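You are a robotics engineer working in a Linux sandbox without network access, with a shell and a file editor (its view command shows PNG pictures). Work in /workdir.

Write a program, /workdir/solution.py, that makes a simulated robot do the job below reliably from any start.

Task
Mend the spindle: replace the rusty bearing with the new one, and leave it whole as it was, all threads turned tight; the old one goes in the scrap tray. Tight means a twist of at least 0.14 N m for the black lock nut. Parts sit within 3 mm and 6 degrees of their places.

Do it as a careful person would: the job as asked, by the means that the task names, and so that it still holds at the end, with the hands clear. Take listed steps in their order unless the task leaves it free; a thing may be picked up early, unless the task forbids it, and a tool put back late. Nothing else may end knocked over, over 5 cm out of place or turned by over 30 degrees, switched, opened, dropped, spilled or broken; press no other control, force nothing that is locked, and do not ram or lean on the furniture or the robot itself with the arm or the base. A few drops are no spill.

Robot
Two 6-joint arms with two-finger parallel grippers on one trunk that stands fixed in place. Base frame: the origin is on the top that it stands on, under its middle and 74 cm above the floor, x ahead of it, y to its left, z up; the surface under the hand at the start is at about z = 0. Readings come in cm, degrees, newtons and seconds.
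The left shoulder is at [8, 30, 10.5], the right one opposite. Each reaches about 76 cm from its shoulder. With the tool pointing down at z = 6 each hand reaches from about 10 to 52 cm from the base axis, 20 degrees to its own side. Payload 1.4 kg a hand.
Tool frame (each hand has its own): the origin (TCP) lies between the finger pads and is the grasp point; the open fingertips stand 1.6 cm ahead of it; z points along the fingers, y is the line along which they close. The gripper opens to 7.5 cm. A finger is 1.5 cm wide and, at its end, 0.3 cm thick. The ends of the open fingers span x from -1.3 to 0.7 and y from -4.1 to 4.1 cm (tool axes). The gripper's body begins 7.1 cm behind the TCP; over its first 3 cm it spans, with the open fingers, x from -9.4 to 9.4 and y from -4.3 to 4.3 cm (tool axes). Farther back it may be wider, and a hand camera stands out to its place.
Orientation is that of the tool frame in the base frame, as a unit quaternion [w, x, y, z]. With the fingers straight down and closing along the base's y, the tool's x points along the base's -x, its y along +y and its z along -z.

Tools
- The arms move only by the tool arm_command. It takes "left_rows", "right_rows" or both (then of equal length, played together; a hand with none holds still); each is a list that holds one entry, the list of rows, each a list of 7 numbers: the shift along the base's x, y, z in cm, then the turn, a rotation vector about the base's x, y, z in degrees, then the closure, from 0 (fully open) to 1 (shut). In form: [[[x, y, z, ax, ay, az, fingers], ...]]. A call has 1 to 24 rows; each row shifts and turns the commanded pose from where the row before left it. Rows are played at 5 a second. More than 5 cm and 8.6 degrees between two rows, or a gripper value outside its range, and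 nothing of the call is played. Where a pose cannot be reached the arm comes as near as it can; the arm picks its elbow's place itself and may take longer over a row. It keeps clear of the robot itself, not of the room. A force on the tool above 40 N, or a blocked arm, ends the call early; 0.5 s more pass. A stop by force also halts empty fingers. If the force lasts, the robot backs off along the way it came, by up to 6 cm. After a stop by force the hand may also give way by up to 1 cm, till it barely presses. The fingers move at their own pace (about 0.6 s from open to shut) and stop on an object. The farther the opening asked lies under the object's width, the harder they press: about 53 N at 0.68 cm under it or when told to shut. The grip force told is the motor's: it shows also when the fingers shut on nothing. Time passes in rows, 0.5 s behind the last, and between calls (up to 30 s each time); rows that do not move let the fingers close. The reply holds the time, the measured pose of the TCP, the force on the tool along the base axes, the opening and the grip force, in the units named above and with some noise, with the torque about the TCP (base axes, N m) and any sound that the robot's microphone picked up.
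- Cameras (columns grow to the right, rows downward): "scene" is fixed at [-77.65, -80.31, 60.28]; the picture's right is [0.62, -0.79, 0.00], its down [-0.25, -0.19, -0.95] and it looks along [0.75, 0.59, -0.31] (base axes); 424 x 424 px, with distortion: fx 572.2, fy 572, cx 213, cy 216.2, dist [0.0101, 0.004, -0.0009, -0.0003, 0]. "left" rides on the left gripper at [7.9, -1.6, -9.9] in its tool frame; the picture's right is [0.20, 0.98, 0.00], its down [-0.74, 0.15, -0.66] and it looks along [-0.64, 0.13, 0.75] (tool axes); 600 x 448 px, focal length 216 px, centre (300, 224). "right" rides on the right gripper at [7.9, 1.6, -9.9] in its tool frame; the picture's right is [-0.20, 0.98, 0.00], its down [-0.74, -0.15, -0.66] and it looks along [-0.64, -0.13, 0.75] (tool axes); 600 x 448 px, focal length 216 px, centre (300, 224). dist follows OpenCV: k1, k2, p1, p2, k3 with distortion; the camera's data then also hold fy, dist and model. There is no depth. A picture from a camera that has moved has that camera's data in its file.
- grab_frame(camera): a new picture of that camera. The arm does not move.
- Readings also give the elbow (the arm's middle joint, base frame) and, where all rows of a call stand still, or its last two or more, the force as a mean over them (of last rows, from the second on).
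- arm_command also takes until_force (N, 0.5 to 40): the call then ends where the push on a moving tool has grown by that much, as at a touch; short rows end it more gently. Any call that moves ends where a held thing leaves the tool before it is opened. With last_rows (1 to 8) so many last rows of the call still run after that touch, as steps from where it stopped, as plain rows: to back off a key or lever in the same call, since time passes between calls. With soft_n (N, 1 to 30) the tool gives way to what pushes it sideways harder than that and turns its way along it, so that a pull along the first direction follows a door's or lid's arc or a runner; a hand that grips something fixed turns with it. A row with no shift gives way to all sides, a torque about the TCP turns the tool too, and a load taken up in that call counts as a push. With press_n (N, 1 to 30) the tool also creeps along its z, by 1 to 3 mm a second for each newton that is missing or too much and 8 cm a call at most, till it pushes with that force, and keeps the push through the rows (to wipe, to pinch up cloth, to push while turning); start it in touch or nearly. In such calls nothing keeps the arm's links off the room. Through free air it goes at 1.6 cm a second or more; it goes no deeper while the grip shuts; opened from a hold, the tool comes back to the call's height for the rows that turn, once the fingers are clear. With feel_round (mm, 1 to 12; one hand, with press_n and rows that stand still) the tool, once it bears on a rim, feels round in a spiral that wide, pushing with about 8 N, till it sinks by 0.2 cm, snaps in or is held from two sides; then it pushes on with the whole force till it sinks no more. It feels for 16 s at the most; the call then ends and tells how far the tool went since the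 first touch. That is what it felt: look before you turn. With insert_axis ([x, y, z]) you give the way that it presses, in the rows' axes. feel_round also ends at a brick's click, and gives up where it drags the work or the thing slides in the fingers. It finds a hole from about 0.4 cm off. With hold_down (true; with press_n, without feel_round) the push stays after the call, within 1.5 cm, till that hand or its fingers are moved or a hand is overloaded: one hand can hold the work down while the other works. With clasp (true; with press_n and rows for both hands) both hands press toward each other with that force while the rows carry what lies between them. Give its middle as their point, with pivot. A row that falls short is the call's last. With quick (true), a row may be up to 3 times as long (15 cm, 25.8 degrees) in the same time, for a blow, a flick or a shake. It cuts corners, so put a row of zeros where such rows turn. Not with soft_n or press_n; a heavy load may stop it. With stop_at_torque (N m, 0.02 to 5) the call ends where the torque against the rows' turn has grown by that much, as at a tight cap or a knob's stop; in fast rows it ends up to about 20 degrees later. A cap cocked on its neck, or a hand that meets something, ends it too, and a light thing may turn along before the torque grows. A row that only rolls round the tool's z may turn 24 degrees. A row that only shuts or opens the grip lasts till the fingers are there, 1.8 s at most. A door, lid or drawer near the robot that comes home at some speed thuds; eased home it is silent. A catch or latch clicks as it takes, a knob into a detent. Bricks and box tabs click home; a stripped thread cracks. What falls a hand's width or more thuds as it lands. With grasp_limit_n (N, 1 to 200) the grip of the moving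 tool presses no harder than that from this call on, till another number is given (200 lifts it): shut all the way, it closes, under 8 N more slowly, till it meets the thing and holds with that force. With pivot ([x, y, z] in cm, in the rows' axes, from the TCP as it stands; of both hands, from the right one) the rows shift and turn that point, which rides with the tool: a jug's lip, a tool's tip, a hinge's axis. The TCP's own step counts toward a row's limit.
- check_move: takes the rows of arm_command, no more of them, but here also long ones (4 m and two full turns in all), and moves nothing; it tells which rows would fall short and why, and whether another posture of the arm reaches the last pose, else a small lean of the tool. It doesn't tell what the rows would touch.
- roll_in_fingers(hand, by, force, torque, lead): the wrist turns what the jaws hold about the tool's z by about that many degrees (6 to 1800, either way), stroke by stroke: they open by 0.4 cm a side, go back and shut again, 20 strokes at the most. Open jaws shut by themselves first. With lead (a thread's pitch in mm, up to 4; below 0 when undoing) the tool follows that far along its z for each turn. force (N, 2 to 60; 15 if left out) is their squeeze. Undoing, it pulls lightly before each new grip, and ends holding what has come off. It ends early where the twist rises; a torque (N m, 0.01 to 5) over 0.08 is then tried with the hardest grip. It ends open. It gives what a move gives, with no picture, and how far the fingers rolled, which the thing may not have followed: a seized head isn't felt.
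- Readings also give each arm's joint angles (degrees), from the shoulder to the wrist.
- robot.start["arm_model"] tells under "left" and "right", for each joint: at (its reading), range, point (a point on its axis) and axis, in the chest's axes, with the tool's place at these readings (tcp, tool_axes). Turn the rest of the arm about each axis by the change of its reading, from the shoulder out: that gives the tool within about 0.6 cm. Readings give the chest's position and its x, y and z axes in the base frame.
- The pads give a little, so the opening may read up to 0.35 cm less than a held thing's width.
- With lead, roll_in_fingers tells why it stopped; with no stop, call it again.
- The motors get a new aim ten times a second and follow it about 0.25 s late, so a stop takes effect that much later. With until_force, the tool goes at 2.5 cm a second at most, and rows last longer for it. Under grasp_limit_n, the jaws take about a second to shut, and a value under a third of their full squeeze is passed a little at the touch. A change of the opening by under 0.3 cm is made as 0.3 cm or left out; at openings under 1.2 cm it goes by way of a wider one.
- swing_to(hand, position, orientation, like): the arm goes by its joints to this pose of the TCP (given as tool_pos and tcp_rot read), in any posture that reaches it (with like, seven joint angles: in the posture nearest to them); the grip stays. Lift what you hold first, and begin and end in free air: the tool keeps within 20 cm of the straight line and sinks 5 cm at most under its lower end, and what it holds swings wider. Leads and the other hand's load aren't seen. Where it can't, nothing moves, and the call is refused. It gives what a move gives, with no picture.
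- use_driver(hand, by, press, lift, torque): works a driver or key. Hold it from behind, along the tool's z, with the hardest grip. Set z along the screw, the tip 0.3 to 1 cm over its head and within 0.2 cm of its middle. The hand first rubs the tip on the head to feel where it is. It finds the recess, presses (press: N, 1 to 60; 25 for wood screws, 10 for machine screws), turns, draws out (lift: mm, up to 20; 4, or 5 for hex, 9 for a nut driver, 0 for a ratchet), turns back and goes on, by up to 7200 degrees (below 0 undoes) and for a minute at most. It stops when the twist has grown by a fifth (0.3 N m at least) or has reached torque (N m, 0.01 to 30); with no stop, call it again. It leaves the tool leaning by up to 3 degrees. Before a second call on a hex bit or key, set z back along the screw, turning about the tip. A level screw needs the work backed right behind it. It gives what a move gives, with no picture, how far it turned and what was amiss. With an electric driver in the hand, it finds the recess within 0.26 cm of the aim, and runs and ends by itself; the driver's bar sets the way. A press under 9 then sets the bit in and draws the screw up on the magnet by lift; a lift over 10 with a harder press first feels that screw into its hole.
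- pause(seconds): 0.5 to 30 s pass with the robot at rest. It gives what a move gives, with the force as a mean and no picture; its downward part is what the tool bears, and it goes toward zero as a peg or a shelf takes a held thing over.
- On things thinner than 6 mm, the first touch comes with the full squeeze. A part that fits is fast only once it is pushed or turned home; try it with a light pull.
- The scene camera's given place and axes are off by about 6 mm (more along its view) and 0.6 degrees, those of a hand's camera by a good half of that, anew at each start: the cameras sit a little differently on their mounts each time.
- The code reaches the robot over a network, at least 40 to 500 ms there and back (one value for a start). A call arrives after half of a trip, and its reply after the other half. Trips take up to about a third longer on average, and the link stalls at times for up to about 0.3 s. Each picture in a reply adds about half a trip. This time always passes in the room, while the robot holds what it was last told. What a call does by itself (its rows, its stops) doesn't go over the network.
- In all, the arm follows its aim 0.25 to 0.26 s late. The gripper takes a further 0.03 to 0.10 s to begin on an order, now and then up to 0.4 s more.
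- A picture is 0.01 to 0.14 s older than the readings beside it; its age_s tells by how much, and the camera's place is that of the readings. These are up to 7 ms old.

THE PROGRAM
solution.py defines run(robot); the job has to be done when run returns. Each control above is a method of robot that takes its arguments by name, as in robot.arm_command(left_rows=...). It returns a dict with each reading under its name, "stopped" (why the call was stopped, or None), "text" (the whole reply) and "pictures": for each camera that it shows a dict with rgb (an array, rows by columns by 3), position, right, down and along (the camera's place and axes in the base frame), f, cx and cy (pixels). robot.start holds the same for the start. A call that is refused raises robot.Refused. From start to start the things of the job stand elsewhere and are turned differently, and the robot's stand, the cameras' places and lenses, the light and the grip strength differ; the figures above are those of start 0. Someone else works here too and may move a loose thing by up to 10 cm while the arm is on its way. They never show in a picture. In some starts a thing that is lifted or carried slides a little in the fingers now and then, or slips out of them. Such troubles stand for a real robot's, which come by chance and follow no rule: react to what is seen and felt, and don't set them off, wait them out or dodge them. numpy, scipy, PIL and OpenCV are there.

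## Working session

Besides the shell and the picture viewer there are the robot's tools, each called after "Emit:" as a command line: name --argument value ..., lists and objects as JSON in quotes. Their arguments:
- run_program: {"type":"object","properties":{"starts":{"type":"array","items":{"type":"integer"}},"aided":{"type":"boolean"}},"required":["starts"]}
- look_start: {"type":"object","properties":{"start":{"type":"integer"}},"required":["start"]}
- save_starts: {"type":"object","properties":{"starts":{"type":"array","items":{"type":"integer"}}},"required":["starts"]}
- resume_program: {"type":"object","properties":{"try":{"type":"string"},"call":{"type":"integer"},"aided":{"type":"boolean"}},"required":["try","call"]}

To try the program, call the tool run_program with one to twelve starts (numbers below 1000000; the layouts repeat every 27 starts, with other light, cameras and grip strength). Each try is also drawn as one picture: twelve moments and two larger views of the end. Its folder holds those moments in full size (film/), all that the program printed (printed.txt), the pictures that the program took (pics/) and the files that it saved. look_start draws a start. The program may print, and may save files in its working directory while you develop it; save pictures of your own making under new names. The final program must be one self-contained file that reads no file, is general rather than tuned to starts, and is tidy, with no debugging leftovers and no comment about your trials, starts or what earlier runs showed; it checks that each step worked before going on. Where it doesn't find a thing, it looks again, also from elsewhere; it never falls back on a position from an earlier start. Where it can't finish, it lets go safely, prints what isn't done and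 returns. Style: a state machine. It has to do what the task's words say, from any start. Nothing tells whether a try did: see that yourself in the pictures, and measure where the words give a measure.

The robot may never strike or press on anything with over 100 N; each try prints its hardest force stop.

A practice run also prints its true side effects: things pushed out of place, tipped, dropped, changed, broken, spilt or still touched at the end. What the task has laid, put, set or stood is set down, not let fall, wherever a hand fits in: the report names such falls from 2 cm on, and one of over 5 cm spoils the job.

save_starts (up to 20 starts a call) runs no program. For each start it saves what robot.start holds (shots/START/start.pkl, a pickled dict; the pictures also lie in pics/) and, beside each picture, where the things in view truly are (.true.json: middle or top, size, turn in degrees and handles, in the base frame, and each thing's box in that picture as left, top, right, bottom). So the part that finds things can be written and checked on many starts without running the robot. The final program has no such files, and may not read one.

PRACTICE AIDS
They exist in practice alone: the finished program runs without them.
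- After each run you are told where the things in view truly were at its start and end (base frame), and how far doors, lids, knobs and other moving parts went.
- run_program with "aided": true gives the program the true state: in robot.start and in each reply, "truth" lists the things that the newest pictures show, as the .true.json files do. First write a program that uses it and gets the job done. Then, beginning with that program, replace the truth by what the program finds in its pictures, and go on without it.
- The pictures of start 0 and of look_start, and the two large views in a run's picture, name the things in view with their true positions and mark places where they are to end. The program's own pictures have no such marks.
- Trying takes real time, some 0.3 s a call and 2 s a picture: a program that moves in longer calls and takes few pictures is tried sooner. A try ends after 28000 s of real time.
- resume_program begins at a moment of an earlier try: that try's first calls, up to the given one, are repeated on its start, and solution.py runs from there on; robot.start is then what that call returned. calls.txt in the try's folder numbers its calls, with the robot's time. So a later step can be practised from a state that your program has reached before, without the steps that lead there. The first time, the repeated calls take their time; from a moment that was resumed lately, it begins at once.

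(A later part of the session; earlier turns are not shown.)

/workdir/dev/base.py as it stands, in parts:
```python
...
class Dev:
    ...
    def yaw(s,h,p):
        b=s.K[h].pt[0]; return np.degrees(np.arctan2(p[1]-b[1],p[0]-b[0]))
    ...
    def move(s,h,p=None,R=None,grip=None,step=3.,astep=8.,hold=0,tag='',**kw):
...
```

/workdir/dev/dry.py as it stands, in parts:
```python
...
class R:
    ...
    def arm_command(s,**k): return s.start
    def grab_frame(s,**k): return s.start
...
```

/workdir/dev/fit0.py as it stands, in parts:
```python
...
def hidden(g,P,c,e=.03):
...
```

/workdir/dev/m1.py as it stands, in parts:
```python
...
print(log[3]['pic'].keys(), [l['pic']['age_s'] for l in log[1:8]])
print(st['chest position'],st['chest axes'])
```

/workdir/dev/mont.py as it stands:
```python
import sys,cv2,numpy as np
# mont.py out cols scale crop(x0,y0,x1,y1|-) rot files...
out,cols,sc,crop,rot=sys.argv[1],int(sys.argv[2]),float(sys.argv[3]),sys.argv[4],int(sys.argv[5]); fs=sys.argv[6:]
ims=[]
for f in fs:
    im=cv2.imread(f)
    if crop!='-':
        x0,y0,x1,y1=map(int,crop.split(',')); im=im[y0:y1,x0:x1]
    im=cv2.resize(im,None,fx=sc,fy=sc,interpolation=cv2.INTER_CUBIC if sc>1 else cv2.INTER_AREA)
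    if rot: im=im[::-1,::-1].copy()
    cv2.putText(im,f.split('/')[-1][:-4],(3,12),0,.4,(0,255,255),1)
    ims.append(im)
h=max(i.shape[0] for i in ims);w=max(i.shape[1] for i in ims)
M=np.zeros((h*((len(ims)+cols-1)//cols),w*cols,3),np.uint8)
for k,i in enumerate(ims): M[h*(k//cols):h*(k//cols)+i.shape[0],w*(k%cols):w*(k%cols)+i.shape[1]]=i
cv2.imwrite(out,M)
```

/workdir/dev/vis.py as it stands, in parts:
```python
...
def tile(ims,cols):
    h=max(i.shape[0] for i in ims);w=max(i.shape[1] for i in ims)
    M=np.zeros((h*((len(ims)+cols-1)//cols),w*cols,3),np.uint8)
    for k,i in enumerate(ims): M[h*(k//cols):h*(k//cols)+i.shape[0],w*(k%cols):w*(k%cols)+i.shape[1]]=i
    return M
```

```bash
mkdir -p /workdir/src; cd /workdir; cat > src/a_geometry.py <<'E'
"""Mend the spindle: strip it, scrap the rusty bearing, fit the new one and build it up again.

Lengths are in cm and angles in degrees. The arms' readings are not exact, so each hand camera is
located against the spindle, which calibrates that arm; parts are found by fitting their edges.
"""
from collections import namedtuple

import cv2
import numpy as np
from scipy.spatial import ConvexHull
from scipy.spatial.transform import Rotation

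UP = np.array([0., 0., 1.])


# ---------------------------------------------------------------------------------- geometry

def turn(vector):
    """Rotation matrix of a rotation vector in degrees."""
    return cv2.Rodrigues(np.radians(np.asarray(vector, float)))[0]


def turn_vector(matrix):
    return np.degrees(Rotation.from_matrix(matrix).as_rotvec())


def unit(v):
    return v / (np.linalg.norm(v, axis=-1, keepdims=True) + 1e-12)


def bearing_of(v):
    return np.degrees(np.arctan2(v[1], v[0]))


def pointing_down(yaw, pitch):
    """Tool axes with the fingers down, leaning by pitch toward the direction yaw."""
    return turn([0, 0, yaw]) @ turn([0, -pitch, 0]) @ np.diag([-1., 1., -1.])


class Pose:
    """A frame: its origin p and its axes, the columns of R."""

    def __init__(self, p=(0, 0, 0), R=None):
        self.p = np.array(p, float)
        self.R = np.eye(3) if R is None else R

    def __matmul__(self, other):
        return Pose(self.apply(other.p), self.R @ other.R)

    def apply(self, points):
        return np.asarray(points, float) @ self.R.T + self.p

    def inverse(self):
        return Pose(-self.R.T @ self.p, self.R.T)

    def shifted(self, shift):
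        return Pose(self.p + shift, self.R)

    def plus(self, step):
        """Shifted by step[:3] and turned about its own origin by step[3:], in the outer axes."""
        return Pose(self.p + step[:3], turn(step[3:]) @ self.R)

    def minus(self, other):
        return np.r_[self.p - other.p, turn_vector(self.R @ other.R.T)]


def jacobian(function, x, step=1e-3):
    base = function(x)
    return np.array([(function(x + step * e) - base) / step for e in np.eye(len(x))]).T


class Chain:
    """Forward and inverse kinematics of one arm."""

    def __init__(self, start, hand):
        model = start["arm_model"][hand]
        chest = Pose(start["chest position"], np.array(start["chest axes"], float).T)
        used = np.linalg.norm(model["axis"], axis=1) > 0.5
        self.home = np.array(model["at"], float)[used]
        self.limits = np.array(model["range"], float)[used]
        self.points = chest.apply(np.array(model["point"])[used])
        self.axes = unit(np.array(model["axis"])[used]) @ chest.R.T
        axes = Rotation.from_matrix(np.array(model["tool_axes"]).T).as_matrix()
        self.tool = chest @ Pose(model["tcp"], axes)
        self.base = self.points[0] * [1, 1, 0]

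    def links(self, q):
        """The tool's pose, and a point on and the axis of each joint."""
        R, t, points, axes = np.eye(3), np.zeros(3), [], []
        for axis, point, angle in zip(self.axes, self.points, q - self.home):
            points.append(R @ point + t)
            axes.append(R @ axis)
            step = turn(axis * angle)
            t, R = t + R @ (point - step @ point), R @ step
        return Pose(t, R) @ self.tool, np.array(points), np.array(axes)

    def forward(self, q):
        return self.links(q)[0]

    def inverse(self, goal, q):
        """Joint angles for a pose, searched from q, or None."""
        for _ in range(50):
            pose, points, axes = self.links(q)
            error = goal.minus(pose) * [1, 1, 1, .3, .3, .3]
            if np.linalg.norm(error) < 1e-3:
                return q
            J = np.vstack([np.radians(np.cross(axes, pose.p - points).T), .3 * axes.T])
            step = J.T @ np.linalg.solve(J @ J.T + 1e-4 * np.eye(6), error)
            q = q + step * min(1, 20 / np.abs(step).max())
        return None

    def margin(self, q):
        return np.minimum(q - self.limits[:, 0], self.limits[:, 1] - q).min()
E
cat > src/b_shapes.py <<'E'


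# ------------------------------------------------------------------------------------ shapes

Part = namedtuple("Part", "name radius height seat bore")
RUSTY = Part("rusty bearing", 2.35, 1.4, 7.2, 1.03)
NEW = Part("new bearing", 2.35, 1.4, 7.2, 1.03)
SLEEVE = Part("spacer sleeve", 1.5, 1.4, 8.6, 1.03)
RED = Part("red bearing", 2.1, 1.2, 10.0, 1.03)
FLINGER = Part("flinger ring", 2.5, 0.9, 11.2, 1.03)
PULLEY = Part("toothed pulley", 2.3, 1.6, 12.1, 1.03)
COLLAR = Part("thrust collar", 1.6, 0.8, 13.7, 1.03)
NUT = Part("lock nut", 1.88, 1.2, 14.55, 0.84)
UPPER_PARTS = [SLEEVE, RED, FLINGER, PULLEY, COLLAR, NUT]
SHAFT_STEP, SHAFT_TOP = 14.4, 15.8
PLATE = np.array([5.2, 6.24, 1.07])

# Corners of one finger in the tool frame, y counted outward from its pad.
FINGER = dict(far_tip=(-.5, 0, 1.35), tip=(.66, 0, 1.5), outer_tip=(.68, .26, 1.55), knee=(.68, .74, -1.19),
              shoulder=(.68, 2.32, -4.97), far_root=(-4.81, .2, -3.29))


def slab(p, d, low, high):
    """Where the lines p + t d lie between low and high."""
    d = np.where(np.abs(d) < 1e-9, 1e-9, d)
    a, b = (low - p) / d, (high - p) / d
    return np.minimum(a, b), np.maximum(a, b)


def circle_edge(x, y, z, radius, count):
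    a = np.linspace(0, 2 * np.pi, count, endpoint=False)
    return (np.c_[x + radius * np.cos(a), y + radius * np.sin(a), 0 * a + z],
            np.c_[-np.sin(a), np.cos(a), 0 * a])


def line_edge(a, b, count, inset=0.1):
    a, b = np.array(a, float), np.array(b, float)
    return a + np.linspace(inset, 1 - inset, count)[:, None] * (b - a), np.tile(unit(b - a), (count, 1))


def joined(edges):
    return np.vstack([e[0] for e in edges]), np.vstack([e[1] for e in edges])


class Solid:
    """Upright cylinders (x, y, radius, foot, top), perhaps on a plate, with circles on top faces."""

    def __init__(self, cylinders, plate=None, circles=()):
        self.cylinders, self.plate, self.circles = cylinders, plate, circles

    def edges(self, eye):
        """Points on the edges that can be seen from eye, and the edges' directions."""
        edges = [circle_edge(0, 0, z, radius, int(12 + 16 * radius)) for radius, z in self.circles]
        for x, y, radius, foot, top in self.cylinders:
            edges += [circle_edge(x, y, z, radius, int(6 + 20 * radius)) for z in (foot, top)]
            toward = np.arctan2(eye[1] - y, eye[0] - x)
            aside = np.arccos(min(1, radius / np.hypot(eye[0] - x, eye[1] - y)))
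            for a in (toward - aside, toward + aside):
                u, v = x + radius * np.cos(a), y + radius * np.sin(a)
                edges.append(line_edge([u, v, foot], [u, v, top], int(1 + 2.5 * (top - foot)), 0.2))
        if self.plate is not None:
            corners = self.plate * np.array([[1, 1, 1], [-1, 1, 1], [-1, -1, 1], [1, -1, 1]])
            for a, b in zip(corners, np.roll(corners, 1, 0)):
                edges += [line_edge(a, b, 30, .04), line_edge(a * [1, 1, 0], b * [1, 1, 0], 30, .04),
                          line_edge(a, a * [1, 1, 0], 3, .25)]
        points, directions = joined(edges)
        seen = ~self.blocks(points, eye)
        return points[seen], directions[seen]

    def blocks(self, points, eye, skin=0.03):
        """Which of the sight lines from eye to the points pass through the solid."""
        d, blocked = eye - points, np.zeros(len(points), bool)
        for x, y, radius, foot, top in self.cylinders:
            low, high = slab(points[:, 2], d[:, 2], foot + skin, top - skin)
            q = points[:, :2] - [x, y]
            a, b = (d[:, :2] ** 2).sum(1) + 1e-9, (q * d[:, :2]).sum(1)
            square = b * b - a * ((q ** 2).sum(1) - (radius - skin) ** 2)
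            root = np.sqrt(np.maximum(square, 0))
            blocked |= (square > 0) & (np.maximum(low, (-b - root) / a).clip(0)
                                       < np.minimum(high, (root - b) / a).clip(None, 1))
        if self.plate is not None:
            low, high = slab(points, d, self.plate * [-1, -1, 0] + skin, self.plate - skin)
            blocked |= low.max(1).clip(0) < high.min(1).clip(None, 1)
        return blocked


def spindle_solid(stack):
    cylinders = [(0, 0, 3.4, PLATE[2], 4.23), (0, 0, 2.5, 4.87, 5.76), (0, 0, 1.3, 5.76, 7.2)]
    cylinders += [(x, y, .45, PLATE[2], 1.47) for x in (-4.26, 4.26) for y in (-5.26, 5.26)]
    cylinders += [(0, 0, part.radius, part.seat, part.seat + part.height) for part in stack]
    level = stack[-1].seat + stack[-1].height if stack else 7.2
    if level < SHAFT_STEP:
        cylinders.append((0, 0, 1.0, level, SHAFT_STEP))
    if NUT in stack:
        return Solid(cylinders, PLATE, [(NUT.bore, level + .01)])
    return Solid(cylinders + [(0, 0, 0.8, max(level, SHAFT_STEP), SHAFT_TOP)], PLATE)


def part_solid(part):
    """A part about its own middle."""
    half = part.height / 2
    return Solid([(0, 0, part.radius, -half, half)], circles=[(part.bore, half)])


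class Fingers:
    """The two fingers at some opening, and the gripper's body, in the tool frame."""

    OUTLINE = [("far_tip", "far_root", 14), ("far_tip", "tip", 3), ("tip", "outer_tip", 2),
               ("outer_tip", "knee", 7), ("knee", "shoulder", 14)]
    HULLS = [ConvexHull([(x, y, z) for x, y, z in points] + [(x, 0, z) for x, y, z in points]).equations
             for points in ([(-.6, .3, 1.55), (.8, .4, 1.65), (.8, .85, -1.2), (-3.1, .85, -1.2)],
                            [(.8, .85, -1.2), (-3.1, .85, -1.2), (.9, 2.6, -5.), (2.6, 4., -7.), (-8., 4., -7.)])]
    BODY_Z = -6.3

    def __init__(self, width):
        self.half = width / 2

    def edges(self, eye):
        place = lambda name, side: np.add(FINGER[name], [0, self.half, 0]) * [1, side, 1]
        return joined([line_edge(place(a, side), place(b, side), count, max(.12, .8 / count))
                       for side in (1, -1) for a, b, count in self.OUTLINE])

    def blocks(self, points, eye):
        at_body = eye + (points - eye) * ((self.BODY_Z - eye[2]) / np.maximum(points[:, 2:] - eye[2], 1e-3))
        blocked = at_body[:, 0] < 3.2
        for side in (1, -1):
            p, e = (v * [1, side, 1] - [0, self.half, 0] for v in (points, eye))
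            for planes in self.HULLS:
                start, slope = p @ planes[:, :3].T + planes[:, 3], (e - p) @ planes[:, :3].T
                t = -start / np.where(np.abs(slope) < 1e-9, 1e-9, slope)
                enter = np.where(slope < 0, t, 0).max(1).clip(0)
                blocked |= enter < np.where(slope >= 0, t, 1).min(1).clip(None, 1)
        return blocked
E
cat > src/c_vision.py <<'E'


# ------------------------------------------------------------------------------------ vision

class Picture:
    """A camera's picture with what the fits need of it. Points are given in the camera's frame."""

    def __init__(self, data):
        self.f, self.centre = data["f"], np.array([data["cx"], data["cy"]], float)
        rgb = np.ascontiguousarray(data["rgb"])
        if data.get("dist") is not None:
            lens = np.array([[self.f, 0, data["cx"]], [0, data.get("fy", self.f), data["cy"]], [0, 0, 1.]])
            ideal = np.array([[self.f, 0, data["cx"]], [0, self.f, data["cy"]], [0, 0, 1.]])
            rgb = cv2.undistort(rgb, lens, np.array(data["dist"], float), None, ideal)
        self.rgb = rgb.astype(np.float32)
        self.size = np.array(rgb.shape[1::-1])
        axes = np.array([data["right"], data["down"], data["along"]], float).T
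        self.told_pose = Pose(data["position"], Rotation.from_matrix(axes).as_matrix())
        smooth = cv2.GaussianBlur(self.rgb, (0, 0), 0.6)
        green = smooth[..., 1] - (smooth[..., 0] + smooth[..., 2]) / 2
        self.channels = np.dstack([0.58 * smooth, 1.5 * green]).astype(np.float32)
        self.bench = self.bench_likeness()

    def bench_likeness(self):
        """From 1 where the bench's green shows, lit or shaded, to 0 elsewhere."""
        smooth = cv2.GaussianBlur(self.rgb, (0, 0), 1.0) + 8
        chroma = np.log(smooth[..., 1:2] / smooth[..., [0, 2]])
        sample = chroma[::4, ::4].reshape(-1, 2)
        sample = sample[(sample[:, 0] > .18) & (sample[:, 1] > 0) & (sample[:, 1] < sample[:, 0] + .05)]
        if len(sample) < 100:
            return np.zeros(chroma.shape[:2], np.float32)
        green = np.median(sample, 0)
        distance = np.linalg.norm(chroma - green, axis=2) / np.linalg.norm(green)
        return np.clip((.75 - distance) / .5, 0, 1).astype(np.float32)

    def project(self, points):
        return self.f * points[..., :2] / np.maximum(points[..., 2:], 1e-3) + self.centre

    def rays(self, pixels):
        flat = (np.asarray(pixels, float) - self.centre) / self.f
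        return np.concatenate([flat, np.ones_like(flat[..., :1])], -1)

    def inside(self, pixels, border=3):
        return ((pixels > border) & (pixels < self.size - 1 - border)).all(-1)

    @staticmethod
    def sample(image, pixels):
        pixels = pixels.astype(np.float32)
        return cv2.remap(image, pixels[..., 0], pixels[..., 1], cv2.INTER_CUBIC, borderMode=cv2.BORDER_REPLICATE)

    def nearest_edges(self, pixels, normals, reach):
        """How far along each normal the likeliest colour edge lies, and how clear it is."""
        steps = np.arange(-max(2, 2.5 * reach) - .5, max(2, 2.5 * reach) + .51, .25)
        lines = pixels[:, None] + steps[None, :, None] * normals[:, None]
        along = (normals[:, ::-1] * [1, -1])[:, None]
        profile = sum(self.sample(self.channels, lines + k * along) for k in (-.8, 0, .8)) / 3
        slope, steps = np.linalg.norm(profile[:, 4:] - profile[:, :-4], axis=2), steps[2:-2]
        left, middle, right = slope[:, :-2], slope[:, 1:-1], slope[:, 2:]
        peaks = np.where((middle >= left) & (middle > right), middle, 0)
        best = np.arange(len(pixels)), (np.sqrt(peaks) * np.exp(-.5 * (steps[1:-1] / reach) ** 2)).argmax(1)
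        bend = np.minimum(left[best] - 2 * middle[best] + right[best], -1e-6)
        offset = steps[1:-1][best[1]] + .25 * np.clip(.5 * (left[best] - right[best]) / bend, -1, 1)
        return offset, np.where(peaks[best] > 3, np.minimum(peaks[best], 20) / 20, 0)

    def nearest_outline(self, pixels, normals, reach):
        """The same for the place where the bench begins, going outward along each normal."""
        steps = np.arange(-2 * reach - 3, 2 * reach + 3.1, .5)
        total = np.cumsum(self.sample(self.bench, pixels[:, None] + steps[None, :, None] * normals[:, None]), 1)
        rise, steps = (total[:, 12:] - 2 * total[:, 6:-6] + total[:, :-12]) / 6, steps[6:-6] + .25
        best = (rise * np.exp(-.25 * (steps / reach) ** 2)).argmax(1)
        return steps[best], np.clip(rise[np.arange(len(best)), best], 0, 1) ** 2


Fit = namedtuple("Fit", "x covariance support count")


def fit_edges(picture, solid, place, x, covariance, outline=(), edges=(), hidden=None):
    """Adjusts x, of which the given value and covariance are the prior, till the solid matches the picture.

    place(x) is the solid's pose in the camera's frame; hidden(points) tells which points of that frame
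    are covered. The outline against the bench is matched first, then all edges, each within the
    listed reaches in pixels. The fit's support is the share of edge points that were found.
    """
    prior, x, firmness = np.array(x, float), np.array(x, float), np.linalg.inv(covariance)
    support, count = 0., 0
    for is_outline, reach in [(True, r) for r in outline] + [(False, r) for r in edges]:
        pose = place(x)
        eye = pose.inverse().p
        points, directions = solid.edges(eye)
        across = unit(np.cross(directions, points - eye))
        usable = picture.inside(picture.project(pose.apply(points)))
        if hidden:
            usable &= ~hidden(pose.apply(points))
        if is_outline:
            plus, minus = (solid.blocks(eye + 4 * (points + side * across - eye), eye, 0) for side in (.15, -.15))
            across[plus] *= -1
            usable &= plus != minus
        points, directions, across = points[usable], directions[usable], across[usable]
        count = len(points)
        if count < 12:
            return Fit(prior, covariance, 0., count)
        pixels = picture.project(pose.apply(points))
        normals = unit(picture.project(pose.apply(points + .01 * directions)) - pixels)[:, ::-1] * [-1, 1]
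        outward = ((picture.project(pose.apply(points + .01 * across)) - pixels) * normals).sum(1)
        normals *= np.where(outward < 0, -1, 1)[:, None]
        offset, clarity = (picture.nearest_outline if is_outline else picture.nearest_edges)(pixels, normals, reach)
        targets = pixels + offset[:, None] * normals
        misses = lambda v: ((picture.project(place(v).apply(points)) - targets) * normals).sum(1)
        J, start, scale = jacobian(misses, x), misses(x), 0.4 * reach
        step = np.zeros(len(x))
        for _ in range(6):
            weight = clarity / (1 + ((start + J @ step) / scale) ** 2) / (2.5 * scale) ** 2
            total = J.T @ (J * weight[:, None]) + firmness
            step = -np.linalg.solve(total, J.T @ (weight * start) + firmness @ (x - prior))
        x = x + step
        support = np.mean((np.abs(start + J @ step) < (1.5 if is_outline else .6)) & (clarity > .1))
    return Fit(x, np.linalg.inv(total), support, count)
E
cat > src/d_arm.py <<'E'


# -------------------------------------------------------------------------------------- arms

class Trouble(Exception):
    """A step did not go as planned."""


class Calibration:
    """Kalman filter over the spindle's place (x, y, yaw) and each arm's joint errors.

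    Each arm has six lasting errors and six passing ones (play and sag) that fade as the joints move.
    """

    LASTING = np.array([1.6, 1.0, 1.2, 2.2, 1.7, 2.2])
    PASSING = np.array([.2, .15, .2, .25, .25, .25])

    def __init__(self):
        self.x = np.zeros(27)
        self.P = np.diag(np.r_[5., 5., 10., np.tile(np.r_[self.LASTING, self.PASSING], 2)] ** 2)

    @staticmethod
    def first(hand):
        return 3 if hand == "left" else 15

    def joint_errors(self, hand, x=None):
        first = self.first(hand)
        return (self.x if x is None else x)[first:first + 12].reshape(2, 6).sum(0)

    def spindle(self, x=None):
        x = self.x if x is None else x
        return Pose([x[0], x[1], 0], turn([0, 0, x[2]]))

    def joints_moved(self, hand, change):
        index = self.first(hand) + 6 + np.arange(6)
        kept = np.exp(-np.abs(change) / np.array([1., 8., 8., 8., 1., 1.]) - .02)
        self.x[index] *= kept
        self.P[index] *= kept[:, None]
        self.P[:, index] *= kept
        self.P[index, index] += (1 - kept ** 2) * self.PASSING ** 2

    def absorb(self, J, prior, fit):
        """Takes over a fit of the quantities J x that began from zero with the covariance prior."""
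        gain = self.P @ J.T @ np.linalg.inv(prior)
        self.x += gain @ fit.x
        self.P -= gain @ (prior - fit.covariance) @ gain.T
        self.P = (self.P + self.P.T) / 2


class Arm:
    """One arm with its gripper and camera. Poses are true ones, as far as the calibration knows."""

    OPEN = 7.5
    TRAIL = np.array([.25, .52, .55, .63, .48, .43])     # how far the joints trail their commands

    def __init__(self, robot, hand, calibration):
        self.robot, self.hand, self.calibration = robot, hand, calibration
        self.chain = Chain(robot.start, hand)
        self.q = self.chain.home.copy()
        self.take_readings(robot.start)
        self.command = self.q.copy()
        self.closure = 1 - self.width / self.OPEN
        self.mount = self.chain.tool.inverse() @ Picture(robot.start["pictures"][hand]).told_pose

    def take_readings(self, reply):
        self.reply = reply
        w, x, y, z = reply[self.hand + "_tcp_rot"]
        read = Pose(reply[self.hand + "_tool_pos"], Rotation.from_quat([x, y, z, w]).as_matrix())
        joints = np.delete(np.array(reply[self.hand + "_joint angles"], float), 2)
        q = self.chain.inverse(read, joints)
        q = joints if q is None else q
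        self.calibration.joints_moved(self.hand, q - self.q)
        self.q = q
        self.width = reply[self.hand + "_gripper_width"]
        self.force = np.array(reply[self.hand + "_wrist_force"], float)

    def pose_at(self, q, x=None):
        return self.chain.forward(q + self.calibration.joint_errors(self.hand, x))

    @property
    def pose(self):
        return self.pose_at(self.q)

    @property
    def camera(self):
        return self.pose @ self.mount

    def joints_for(self, pose, near=None):
        """The joint readings at which the tool truly has this pose, or None."""
        errors = self.calibration.joint_errors(self.hand)
        if near is None:
            near = self.chain.home * [1, 0, 0, 0, 0, 0] + [0, 0, 100, 70, 90, 0]
            near[0] += bearing_of(turn([0, 0, -bearing_of(self.chain.tool.p - self.chain.base)])
                                  @ (pose.p - self.chain.base)) * self.chain.axes[0][2]
        q = self.chain.inverse(pose, near + errors)
        return None if q is None else q - errors

    def facing(self, point, pitch, swivel=0):
        """The tool at a point, leaning away from the arm's base, or swivelled from there."""
        return Pose(point, pointing_down(bearing_of(np.asarray(point) - self.chain.base) + swivel, pitch))

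    def play(self, path, rest=2, **options):
        """Sends the joint commands of a path, one row each. Tells whether all of it was played."""
        poses = [self.chain.forward(q) for q in [self.command] + list(path)]
        rows = [[*map(float, b.minus(a)), float(self.closure)] for a, b in zip(poses, poses[1:])]
        rows += [[0.] * 6 + [float(self.closure)]] * rest
        for first in range(0, len(rows), 24):
            self.take_readings(self.robot.arm_command(**{self.hand + "_rows": [rows[first:first + 24]]}, **options))
            if self.reply["stopped"] or "out of reach" in self.reply["text"]:
                self.command = self.q.copy()
                return False
        if len(path):
            self.command = path[-1]
        return True

    def joint_path(self, waypoints, pace=2.5):
        """Rows through joint waypoints, each at most pace cm and a few degrees long."""
        path, last = [], self.command
        for goal in waypoints:
            marks = [self.chain.forward(q) for q in np.linspace(last, goal, 7)]
            steps = np.array([b.minus(a) for a, b in zip(marks, marks[1:])])
            rows = 6 * max(np.linalg.norm(steps[:, :3], axis=1).max() / pace,
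                           np.linalg.norm(steps[:, 3:], axis=1).max() / min(7.5, 3 * pace))
            path += list(np.linspace(last, goal, int(rows) + 2)[1:])
            last = goal
        return path

    def line(self, goal):
        """Joint waypoints along the straight line from the tool to a pose."""
        start, waypoints, q = self.pose, [], self.q
        step = goal.minus(start)
        for share in np.linspace(0, 1, int(np.linalg.norm(step[:3]) / 1.5) + 2)[1:]:
            q = self.joints_for(start.plus(share * step), q)
            if q is None or self.chain.margin(q) < -3:
                raise Trouble("a pose is out of the %s arm's reach" % self.hand)
            waypoints.append(q)
        return waypoints

    def leading(self, waypoints):
        """The commands under which the joints, with their friction, pass through the waypoints."""
        commands, last, lead = [], self.q, np.clip(self.command - self.q, -self.TRAIL, self.TRAIL)
        for q in waypoints:
            lead = np.where(np.abs(q - last) > .1, np.sign(q - last) * self.TRAIL, lead)
            commands.append(self.within_limits(q + lead))
            last = q
        return commands

    def within_limits(self, q):
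        return np.clip(q, self.chain.limits[:, 0] + .1, self.chain.limits[:, 1] - .1)

    def follow(self, waypoints, pace=2.5, **options):
        return self.play(self.joint_path(self.leading(waypoints), pace), **options)

    def slide(self, goal, pace=1.5, **options):
        return self.follow(self.line(goal), pace, **options)

    def settle(self, goal, tolerance=0.06, tries=6):
        """Nudges the joints till the tool stands at the pose. Returns the distance left."""
        target = self.joints_for(goal, self.q)
        for _ in range(tries):
            miss = goal.minus(self.pose)
            if np.linalg.norm(miss[:3]) < tolerance and np.linalg.norm(miss[3:]) < 8 * tolerance:
                break
            error, lead = target - self.q, self.command - self.q
            way = np.sign(error)
            lead = way * np.maximum(way * lead, 0.6 * self.TRAIL)
            self.play([self.within_limits(np.where(np.abs(error) > .06, target + lead, self.command))], rest=1)
        return np.linalg.norm(goal.p - self.pose.p)

    def set_opening(self, width, **options):
        self.closure = float(np.clip(1 - width / self.OPEN, 0, 1))
        self.play([], rest=3, **options)

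    def look(self):
        return Picture(self.robot.grab_frame(camera=self.hand)["pictures"][self.hand])

    def covered(self, points):
        """Which points of the camera's frame the gripper hides."""
        return Fingers(self.width).blocks(self.mount.apply(points), self.mount.p)

    def calibrate_mount(self, picture):
        """Finds how the camera truly sits on the gripper from the fingers' outline."""
        fit = fit_edges(picture, Fingers(self.width), lambda x: self.mount.plus(x).inverse(), np.zeros(6),
                        np.eye(6) * .35 ** 2, edges=(8, 6, 4, 3, 2, 1.5, 1, 1))
        if fit.support > 0.7:
            self.mount = self.mount.plus(fit.x)
        return fit

    def locate_spindle(self, picture, stack, hidden=None):
        """Fits the spindle in a picture and, if it matches, updates the calibration."""
        calibration = self.calibration
        seen_from = lambda x: calibration.spindle(x).inverse() @ self.pose_at(self.q, x) @ self.mount
        expected = seen_from(calibration.x)
        J = jacobian(lambda x: seen_from(x).minus(expected), calibration.x)
        prior = J @ calibration.P @ J.T + np.diag([.02] * 3 + [.05] * 3) ** 2
        blur = np.sqrt(np.linalg.eigvalsh(prior[3:, 3:]).max())
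        outline = (16, 12, 12, 8, 6, 4, 3, 2) if blur > 1 else (5, 3, 2)
        fit = fit_edges(picture, spindle_solid(stack), lambda x: expected.plus(x).inverse(), np.zeros(6), prior,
                        outline, (1.5, 1.2, 1, 1), hidden or self.covered)
        if fit.support > 0.5:
            calibration.absorb(J, prior, fit)
        return fit
E
cat > dev/m2.py <<'E'
import pickle,glob
exec(''.join(open(f'src/{n}.py').read() for n in('a_geometry','b_shapes','c_vision','d_arm')))
np.set_printoptions(precision=2,suppress=True,linewidth=200)
class Rb: pass
for h in ('left','right'):
  X=[]
  for s in range(30):
    r=Rb();r.start=pickle.load(open(f'shots/{s}/start.pkl','rb'));a=Arm(r,h,Calibration());f=a.calibrate_mount(Picture(r.start['pictures'][h]));X.append(np.r_[f.x,f.support])
    assert 'dist' not in r.start['pictures'][h]
  X=np.array(X);print(h,X.mean(0),X.std(0),X[:,-1],np.sqrt(np.diag(f.covariance)));print(X[[1,4,5,8,11,15]])
E
time python3 dev/m2.py
```

```text
left [ 0.19  0.01 -0.11 -0.08  0.04  0.04  0.92] [0.28 0.18 0.28 0.14 0.07 0.09 0.04] [0.95 0.94 0.97 0.93 0.9  0.88 0.95 0.9  0.93 0.96 0.96 0.84 1.   0.95 0.91 0.86 0.93 0.97 0.96 0.9  0.89 0.9  0.9  0.91 0.91 0.93 0.93 0.95 0.93 0.9 ] [0.04 0.07 0.06 0.19 0.24 0.28]
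[[ 0.17 -0.15 -0.12 -0.15  0.04  0.14  0.94]
 [-0.53 -0.13  0.5  -0.01  0.03  0.1   0.9 ]
 [-0.04  0.08  0.16 -0.02  0.07 -0.02  0.88]
 [-0.18  0.2  -0.21 -0.18  0.03  0.07  0.93]
 [-0.02 -0.16 -0.15 -0.15  0.03  0.16  0.84]
 [ 0.54 -0.08 -0.31  0.05 -0.1  -0.06  0.86]]
right [ 0.09 -0.02  0.    0.04  0.04 -0.03  0.92] [0.25 0.25 0.28 0.14 0.09 0.11 0.09] [0.91 0.95 0.99 0.94 0.86 0.45 0.96 0.95 0.91 0.96 0.93 0.9  0.97 0.99 0.91 0.93 0.91 0.96 0.88 0.97 0.94 0.94 0.97 0.94 0.94 1.   0.9  0.9  1.   0.96] [0.04 0.08 0.06 0.19 0.25 0.28]
[[-0.01 -0.15  0.19  0.02  0.19 -0.02  0.95]
 [-0.06  0.18 -0.17  0.1  -0.07 -0.14  0.86]
 [ 0.04  0.2  -0.02  0.18  0.2  -0.17  0.45]
 [ 0.5  -0.19 -0.18 -0.23  0.03  0.1   0.91]
 [ 0.54  0.13 -0.45 -0.18  0.12  0.05  0.9 ]
 [-0.19 -0.53 -0.02  0.07  0.15  0.06  0.93]]
real	0m2.517s
user	0m1.978s
sys	0m0.645s
```

```bash
cd /workdir; python3 - <<'E'
s=open('src/b_shapes.py').read()
s=s.replace("""FINGER = dict(far_tip=(-.5, 0, 1.35), tip=(.66, 0, 1.5), outer_tip=(.68, .26, 1.55), knee=(.68, .74, -1.19),
              shoulder=(.68, 2.32, -4.97), far_root=(-4.81, .2, -3.29))""","""FINGER = dict(far_tip=(-.64, -.04, 1.41), tip=(.52, 0, 1.56), outer_tip=(.54, .26, 1.61), knee=(.54, .74, -1.13),
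              shoulder=(.54, 2.32, -4.91), far_root=(-4.95, .2, -3.23))""")
open('src/b_shapes.py','w').write(s)
s=open('src/d_arm.py').read()
s=s.replace("""        fit = fit_edges(picture, Fingers(self.width), lambda x: self.mount.plus(x).inverse(), np.zeros(6),
                        np.eye(6) * .35 ** 2, edges=(8, 6, 4, 3, 2, 1.5, 1, 1))
""","""        fits = [fit_edges(picture, Fingers(self.width), lambda x: self.mount.plus(x).inverse(), np.zeros(6),
                          np.eye(6) * .35 ** 2, edges=(6, 4, 3, 2, 1.5, 1, 1), begin=[x, y, z, 0, 0, 0])
                for x, z in ((0, 0), (.5, -.5), (-.5, .5)) for y in (0, -.5, .5)]
        fit = max(fits, key=lambda f: f.support)
""")
open('src/d_arm.py','w').write(s)
s=open('src/c_vision.py').read()
s=s.replace("outline=(), edges=(), hidden=None):","outline=(), edges=(), hidden=None, begin=None):").replace("prior, x, firmness = np.array(x, float), np.array(x, float), np.linalg.inv(covariance)","prior, firmness = np.array(x, float), np.linalg.inv(covariance)\n    x = prior if begin is None else np.array(begin, float)")
open('src/c_vision.py','w').write(s)
E
python3 dev/m2.py | grep -v '^ *\[' | cut -c1-260
cat > dev/xp.py <<'E'

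import pickle
np.set_printoptions(precision=2,suppress=True,linewidth=220)
ALL=[RUSTY]+UPPER_PARTS
LOG=[]
def truth(robot,*names):
    r=robot.grab_frame(camera='scene')
    for t in r['truth']:
        if any(n in t['name'] for n in names): print('   TRUTH',t['name'],t['centre'],t['yaw'],t['tilt'])
def show(a,tag='',S=np.zeros(3)):
    p=a.pose;r=a.reply;h=a.hand;c=a.pose_at(a.command)
    print(tag,'t',r['t'],'p',p.p-S,'z',p.R[:,2]*57.3,'lag',c.p-p.p,'F',a.force,'T',r[h+'_ft_torque'],'w',a.width,r[h+'_finger_force'],'q4 %.1f q6 %.0f'%(a.q[3],a.q[5]),r['stopped'] or '')
def tail(a): print('   TEXT',a.reply['text'].split('[0.0, 0.0, 1.0]]')[-1].strip(), [l for l in a.reply['text'].split('\n') if 'reach' in l or 'sound' in l or 'heard' in l])
def snap(a,tag,stack=None):
    r=a.robot.grab_frame(camera=a.hand);pic=Picture(r['pictures'][a.hand])
    if stack is not None:
        b=a.pose.p-a.calibration.spindle().p;f=a.locate_spindle(pic,stack);print('  fit',tag,'%.2f'%f.support,f.count,f.x,'sd',np.sqrt(np.diag(f.covariance)),'dtcp',a.pose.p-a.calibration.spindle().p-b,'S',a.calibration.x[:3])
    LOG.append(dict(tag=tag,hand=a.hand,pic=r['pictures'][a.hand],truth=r.get('truth'),cam=(a.camera.p,a.camera.R),mount=(a.mount.p,a.mount.R),w=a.width,x=a.calibration.x.copy(),q=a.q.copy(),stack=[p.name for p in stack or []]))
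    return pic
def goto(a,pose,pace=3): 
    q=a.joints_for(pose);assert q is not None and a.chain.margin(q)>-.5,(pose.p,q)
    return a.follow([q],pace)
def setup(robot):
    cal=Calibration();T={t['name']:t for t in robot.start['truth']};cal.x[:2]=T['rusty bearing']['centre'][:2];cal.P[0,0]=cal.P[1,1]=1
    A={h:Arm(robot,h,cal) for h in('left','right')}
    for h,a in A.items(): a.calibrate_mount(Picture(robot.start['pictures'][h]))
    return cal,A,T
def calibrate(a,stack=ALL):
    sg=np.sign(a.chain.base[1]);S=a.calibration.spindle().p
    goto(a,a.facing([26,sg*27,16],8));goto(a,a.facing(S+[5,sg*7,22],20))
    for d,pit in(([0,sg*2,20.5],17),([-1,sg*1,21],25),([2,sg*3,19.5],14)):
        goto(a,a.facing(a.calibration.spindle().p+d,pit));snap(a,'cal',stack)
def run(robot):
    try: experiment(robot)
    finally: pickle.dump(LOG,open('log.pkl','wb'))
E
cat > dev/e4.py <<'E'
def experiment(robot):
    cal,A,T=setup(robot);a=A['right'];calibrate(a);S=cal.spindle().p
    g=a.facing(S+[0,0,18.5],6);a.slide(g);print(a.settle(g));snap(a,'above',ALL);S=cal.spindle().p
    g=a.facing(S+[0,0,15.9],0);a.slide(g);show(a,'at',S);print(a.settle(g));snap(a,'at',ALL);S=cal.spindle().p
    g=a.facing(S+[0,0,15.7],0);print(a.settle(g));show(a,'at',S);truth(robot,'nut')
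    for by in (-180,-360,-360,-360,-360,-360):
        a.take_readings(robot.roll_in_fingers(hand='right',by=by,lead=-2,force=25));a.command=a.q.copy();show(a,'roll',S);tail(a);truth(robot,'nut','collar')
        if a.width<4.2: break
    snap(a,'end')
E
cat > mk.sh <<'E'
#!/bin/bash
cat src/*.py "$@" > solution.py; python3 -m py_compile solution.py
E
chmod +x mk.sh; ./mk.sh dev/xp.py dev/e4.py
```

```text
left [ 0.02  0.02  0.01 -0.08  0.06  0.03  0.98] [0.28 0.18 0.29 0.14 0.08 0.1  0.02] [0.97 1.   0.99 0.97 0.95 0.96 0.99 0.96 0.99 1.   0.99 0.97 0.97 1.   0.96 0.91 1.   1.   0.97 0.97 0.97 0.93 0.97 0.97 0.97 0.97 1.   1.   1.   0.97] [0.04 0.07 0.06 0.19 0
right [-0.06 -0.01  0.1   0.05  0.06 -0.04  0.99] [0.26 0.27 0.31 0.14 0.11 0.12 0.02] [0.97 1.   1.   1.   0.9  1.   1.   0.99 0.94 1.   0.99 1.   1.   0.99 1.   1.   0.96 1.   0.96 1.   0.99 1.   1.   0.97 1.   1.   0.95 0.97 1.   0.97] [0.04 0.07 0.05 0.19 
```

Emit:
run_program --starts '[0]' --aided true

```text
start 0: the program ran to its end; ended at 266 s after 33 calls; force stops 0; side effects: sp flinger is still touched; picture: runs/008_start0/film.png
truly, at the start (base frame, cm): new bearing middle [24.2, 21.0, 0.7], turned 67.0 degrees; steel spacer sleeve middle [14.0, -5.0, 9.3], turned -90.0 degrees; red bearing middle [14.0, -5.0, 10.6], turned -90.0 degrees; black flinger ring middle [14.0, -5.0, 11.7], turned -90.0 degrees; toothed pulley middle [14.0, -5.0, 12.9], turned -90.0 degrees; brass thrust collar middle [14.0, -5.0, 14.1], turned -90.0 degrees; black lock nut middle [14.0, -5.0, 15.2], turned -90.0 degrees; rusty bearing middle [14.0, -5.0, 7.9], turned -90.0 degrees; scrap top [21.0, -35.0, 0.4], turned -90.0 degrees; oil can middle [47.0, 40.0, 9.3], turned -90.0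 degrees; scrap tray middle [21.0, -35.0, 1.5], turned -90.0 degrees; leaflet middle [44.6, -13.8, 13.3], turned -106.0 degrees; yellow-marked valve body middle [34.5, -53.0, 2.5], turned -90.0 degrees
truly, at the end (base frame, cm): new bearing middle [24.2, 21.0, 0.7], turned 67.0 degrees; steel spacer sleeve middle [14.0, -5.0, 9.3], turned -92.0 degrees; red bearing middle [14.0, -5.0, 10.6], turned -92.0 degrees; black flinger ring middle [14.0, -5.0, 11.7], turned -96.0 degrees; toothed pulley middle [14.0, -5.0, 12.9], turned -96.0 degrees; brass thrust collar middle [14.0, -5.0, 14.1], turned -97.0 degrees; black lock nut middle [14.0, -5.0, 15.2], turned 28.0 degrees; rusty bearing middle [14.0, -5.0, 7.9], turned -92.0 degrees; scrap top [21.0, -35.0, 0.4], turned -90.0 degrees; oil can middle [47.0, 40.0, 9.3], turned -90.0 degrees; scrap tray middle [21.0, -35.0, 1.5], turned -90.0 degrees; leaflet middle [44.6, -13.8, 13.3], turned -106.0 degrees
  fit cal 0.70 667 [-0.1   0.09  0.03 -0.65 -3.73  0.34] sd [0.04 0.05 0.03 0.11 0.07 0.17] dtcp [0.36 0.04 0.28] S [14.48 -5.22  0.96]
  fit cal 0.69 621 [ 0.04 -0.05 -0.01 -0.11 -0.04  0.01] sd [0.04 0.04 0.03 0.09 0.07 0.15] dtcp [ 0.04 -0.05 -0.03] S [14.48 -5.24  0.7 ]
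  fit cal 0.69 674 [-0.04  0.08 -0.02  0.14 -0.16  0.3 ] sd [0.03 0.04 0.03 0.09 0.06 0.12] dtcp [-0.08  0.11  0.02] S [14.52 -5.29  0.22]
0.046445715491071626
  fit above 0.70 669 [ 0.05  0.08 -0.   -0.12 -0.14 -0.15] sd [0.03 0.04 0.03 0.08 0.07 0.13] dtcp [ 0.09  0.04 -0.01] S [14.43 -5.4   0.23]
at t 19.5 p [-0.03  0.09 15.89] z [  0.22   0.23 -57.3 ] lag [-0.11  0.06 -0.44] F [-0.4  0.8  1.6] T [-0.03, 0.01, -0.04] w 7.5 0.2 q4 83.5 q6 1 
0.05554445275940775
  fit at 0.70 661 [-0.01  0.06 -0.08  0.22 -0.03 -0.02] sd [0.03 0.03 0.02 0.07 0.06 0.12] dtcp [ 0.    0.1  -0.05] S [14.48 -5.3   0.22]
0.053479062078183856
at t 28.3 p [-0.01 -0.05 15.71] z [ -0.16  -0.12 -57.3 ] lag [0.2  0.09 0.1 ] F [-0.9 -2.3 -2.4] T [0.04, 0.05, -0.03] w 7.5 0.2 q4 83.7 q6 1 
   TRUTH black lock nut [14.0, -5.0, 15.2] -90.0 0
roll t 100.8 p [-0.53 -0.18 11.9 ] z [ -0.52  -0.27 -57.3 ] lag [0. 0. 0.] F [ 0.3 -0.8 -0.1] T [-0.03, 0.0, -0.01] w 7.46 0.2 q4 75.2 q6 -117 
   TEXT fingers rolled: -103.0
strokes: 5 []
   TRUTH brass thrust collar [14.0, -5.0, 14.1] -89.0 0
   TRUTH black lock nut [14.0, -5.0, 15.2] 5.0 0
roll t 153.6 p [-1.06 -0.36 11.07] z [ -0.13  -0.53 -57.3 ] lag [0. 0. 0.] F [1.5 1.8 0.7] T [-0.09, 0.08, -0.01] w 4.64 25.9 q4 73.5 q6 -118 the arm has no room for the strokes
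   TEXT fingers rolled: -3.0
strokes: 3
stopped: the arm has no room for the strokes []
   TRUTH brass thrust collar [14.0, -5.0, 14.1] -88.0 0
   TRUTH black lock nut [14.0, -5.0, 15.2] 5.0 0
roll t 210.9 p [-1.54 -0.55  9.91] z [  0.04  -1.4  -57.28] lag [0. 0. 0.] F [1.  1.9 1.3] T [-0.1, 0.13, 0.01] w 4.27 25.4 q4 71.7 q6 -117 the arm has no room for the strokes
   TEXT fingers rolled: -3.0
strokes: 3
stopped: the arm has no room for the strokes []
   TRUTH brass thrust collar [14.0, -5.0, 14.1] -95.0 0
   TRUTH black lock nut [14.0, -5.0, 15.2] 5.0 0
roll t 265.1 p [-3.15 -1.33  9.54] z [ -3.02  -1.24 -57.21] lag [0. 0. 0.] F [ 0.2 -0.2  1.5] T [-0.01, 0.15, 0.02] w 0.0 11.0 q4 71.8 q6 -117 the grip shut on nothing
   TEXT fingers rolled: -1.0
strokes: 1
stopped: the grip shut on nothing []
   TRUTH brass thrust collar [14.0, -5.0, 14.1] -97.0 0
   TRUTH black lock nut [14.0, -5.0, 15.2] 28.0 0
```

```bash
cd /workdir; tail -16 runs/008_start0/calls.txt | tr '\n' ';'; ls runs/008_start0/film; python3 dev/mont.py pics/a.png 4 1 - 0 $(ls runs/008_start0/film/* | sed -n '2,5p'); python3 -c "
import cv2;print(cv2.imread('pics/a.png').shape)"
```

```text
18 23.0 s arm_command;19 23.3 s grab_frame;20 24.7 s arm_command;21 25.9 s arm_command;22 27.1 s arm_command;23 28.3 s arm_command;24 28.6 s grab_frame;25 100.8 s roll_in_fingers;26 101.1 s grab_frame;27 153.6 s roll_in_fingers;28 153.8 s grab_frame;29 210.9 s roll_in_fingers;30 211.2 s grab_frame;31 265.1 s roll_in_fingers;32 265.4 s grab_frame;33 265.8 s grab_frame;00_0s.png
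01_6s.png
02_20s.png
03_25s.png
04_29s.png
05_101s.png
06_154s.png
07_154s.png
08_211s.png
09_211s.png
10_265s.png
11_266s.png
(400, 2560, 3)
```

View /workdir/runs/008_start0/film.png

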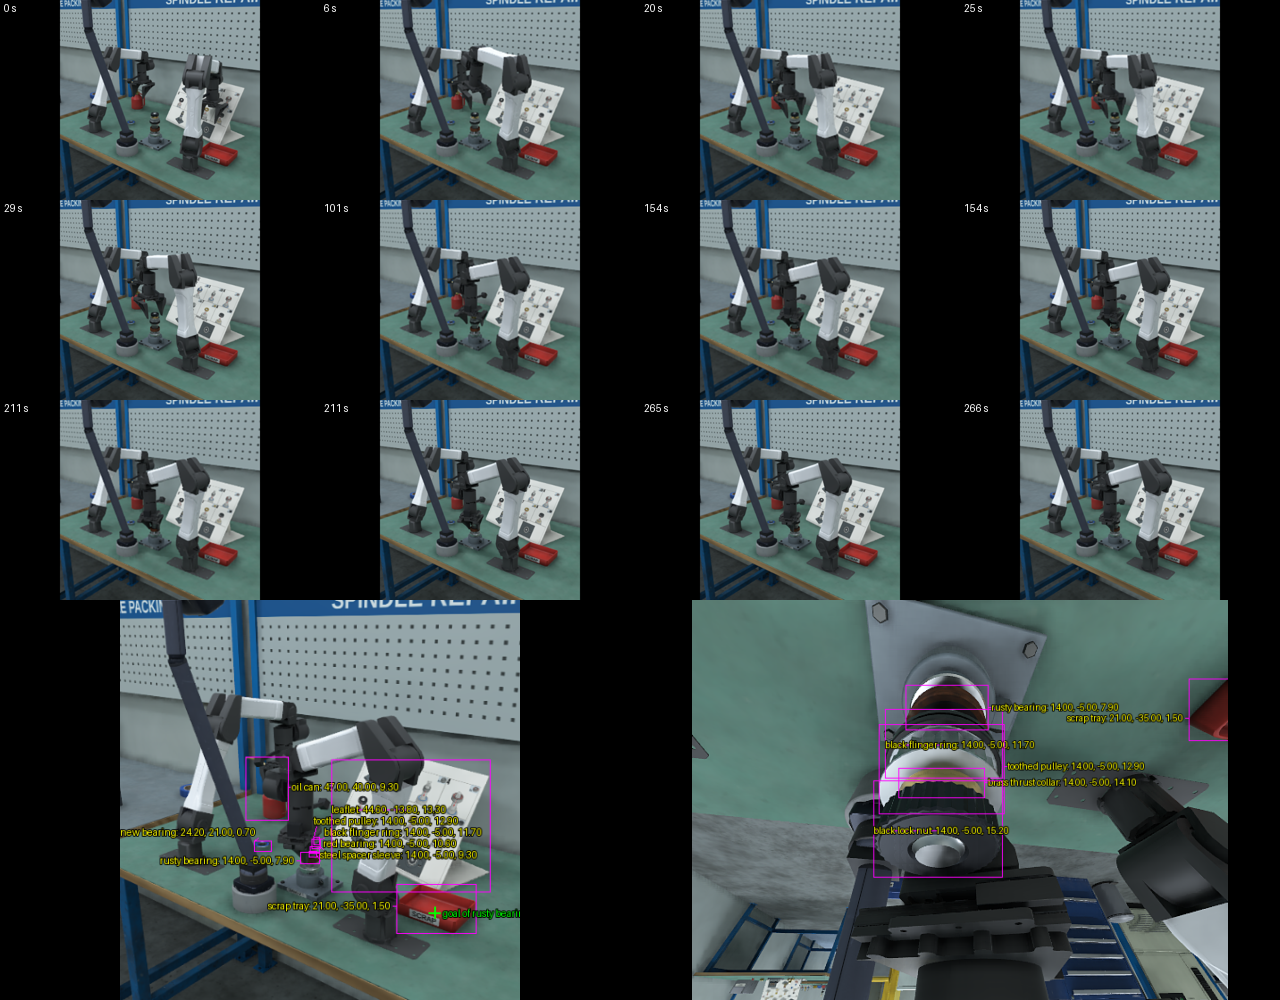

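```bash
cd /workdir; cat > dev/load.py <<'E'
import pickle,glob,sys
exec(''.join(open(f).read() for f in sorted(glob.glob('/workdir/src/*.py'))))
np.set_printoptions(precision=2,suppress=True,linewidth=220)
class Rb:
    def __init__(s,n): s.start=pickle.load(open(f'/workdir/shots/{n}/start.pkl','rb'))
def tile(ims,cols):
    h=max(i.shape[0] for i in ims);w=max(i.shape[1] for i in ims)
    M=np.zeros((h*((len(ims)+cols-1)//cols),w*cols,3),np.uint8)
    for k,i in enumerate(ims): M[h*(k//cols):h*(k//cols)+i.shape[0],w*(k%cols):w*(k%cols)+i.shape[1]]=i
    return M
def crop(rgb,x0,y0,w,h,sc,pts=(),label='',gamma=1):
    x0=int(np.clip(x0,0,rgb.shape[1]-w));y0=int(np.clip(y0,0,rgb.shape[0]-h))
    im=cv2.resize((255*(np.asarray(rgb)[y0:y0+h,x0:x0+w,::-1]/255.)**gamma).astype(np.uint8),None,fx=sc,fy=sc,interpolation=cv2.INTER_CUBIC)
    for u in pts: cv2.circle(im,tuple(int(v) for v in np.round((u-[x0,y0]+.5)*sc-.5)),1,(0,255,255),-1)
    cv2.putText(im,label,(3,12),0,.4,(0,0,255),1)
    return im
E
cat > dev/r1.py <<'E'
exec(open('dev/load.py').read())
a=Arm(Rb(0),'right',Calibration())
for y in(-10,-5):
  for pit in (0,3):
    out=[]
    for sw in range(-120,121,20):
        best=None
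        for z in np.arange(13,22,.1):
            P=a.facing([14,y,z],pit);P.R=turn([0,0,sw])@P.R
            q=a.joints_for(P)
            if q is None or a.chain.margin(q)<0: break
            best=(z,q[5])
        out.append('%d:%.1f(%d)'%(sw,*best) if best else '%d:-'%sw)
    print(y,pit,*out)
E
python3 dev/r1.py
```

```text
-10 0 -120:17.0(108) -100:17.4(88) -80:17.7(69) -60:17.8(50) -40:17.9(33) -20:18.0(16) 0:18.0(0) 20:18.0(-16) 40:17.9(-33) 60:17.8(-50) 80:17.7(-69) 100:17.4(-88) 120:17.0(-108)
-10 3 -120:16.4(111) -100:17.2(90) -80:17.8(71) -60:18.3(52) -40:18.7(34) -20:18.9(17) 0:19.0(0) 20:18.9(-17) 40:18.7(-34) 60:18.3(-52) 80:17.8(-71) 100:17.2(-90) 120:16.4(-111)
-5 0 -120:17.9(110) -100:18.0(90) -80:18.0(70) -60:17.9(52) -40:17.8(34) -20:17.7(17) 0:17.7(0) 20:17.7(-17) 40:17.8(-34) 60:17.9(-52) 80:18.0(-70) 100:18.0(-90) 120:17.9(-111)
-5 3 -120:17.2(112) -100:17.7(92) -80:18.1(72) -60:18.5(53) -40:18.7(35) -20:18.8(17) 0:18.9(0) 20:18.8(-17) 40:18.7(-35) 60:18.5(-53) 80:18.1(-72) 100:17.7(-92) 120:17.2(-112)
```

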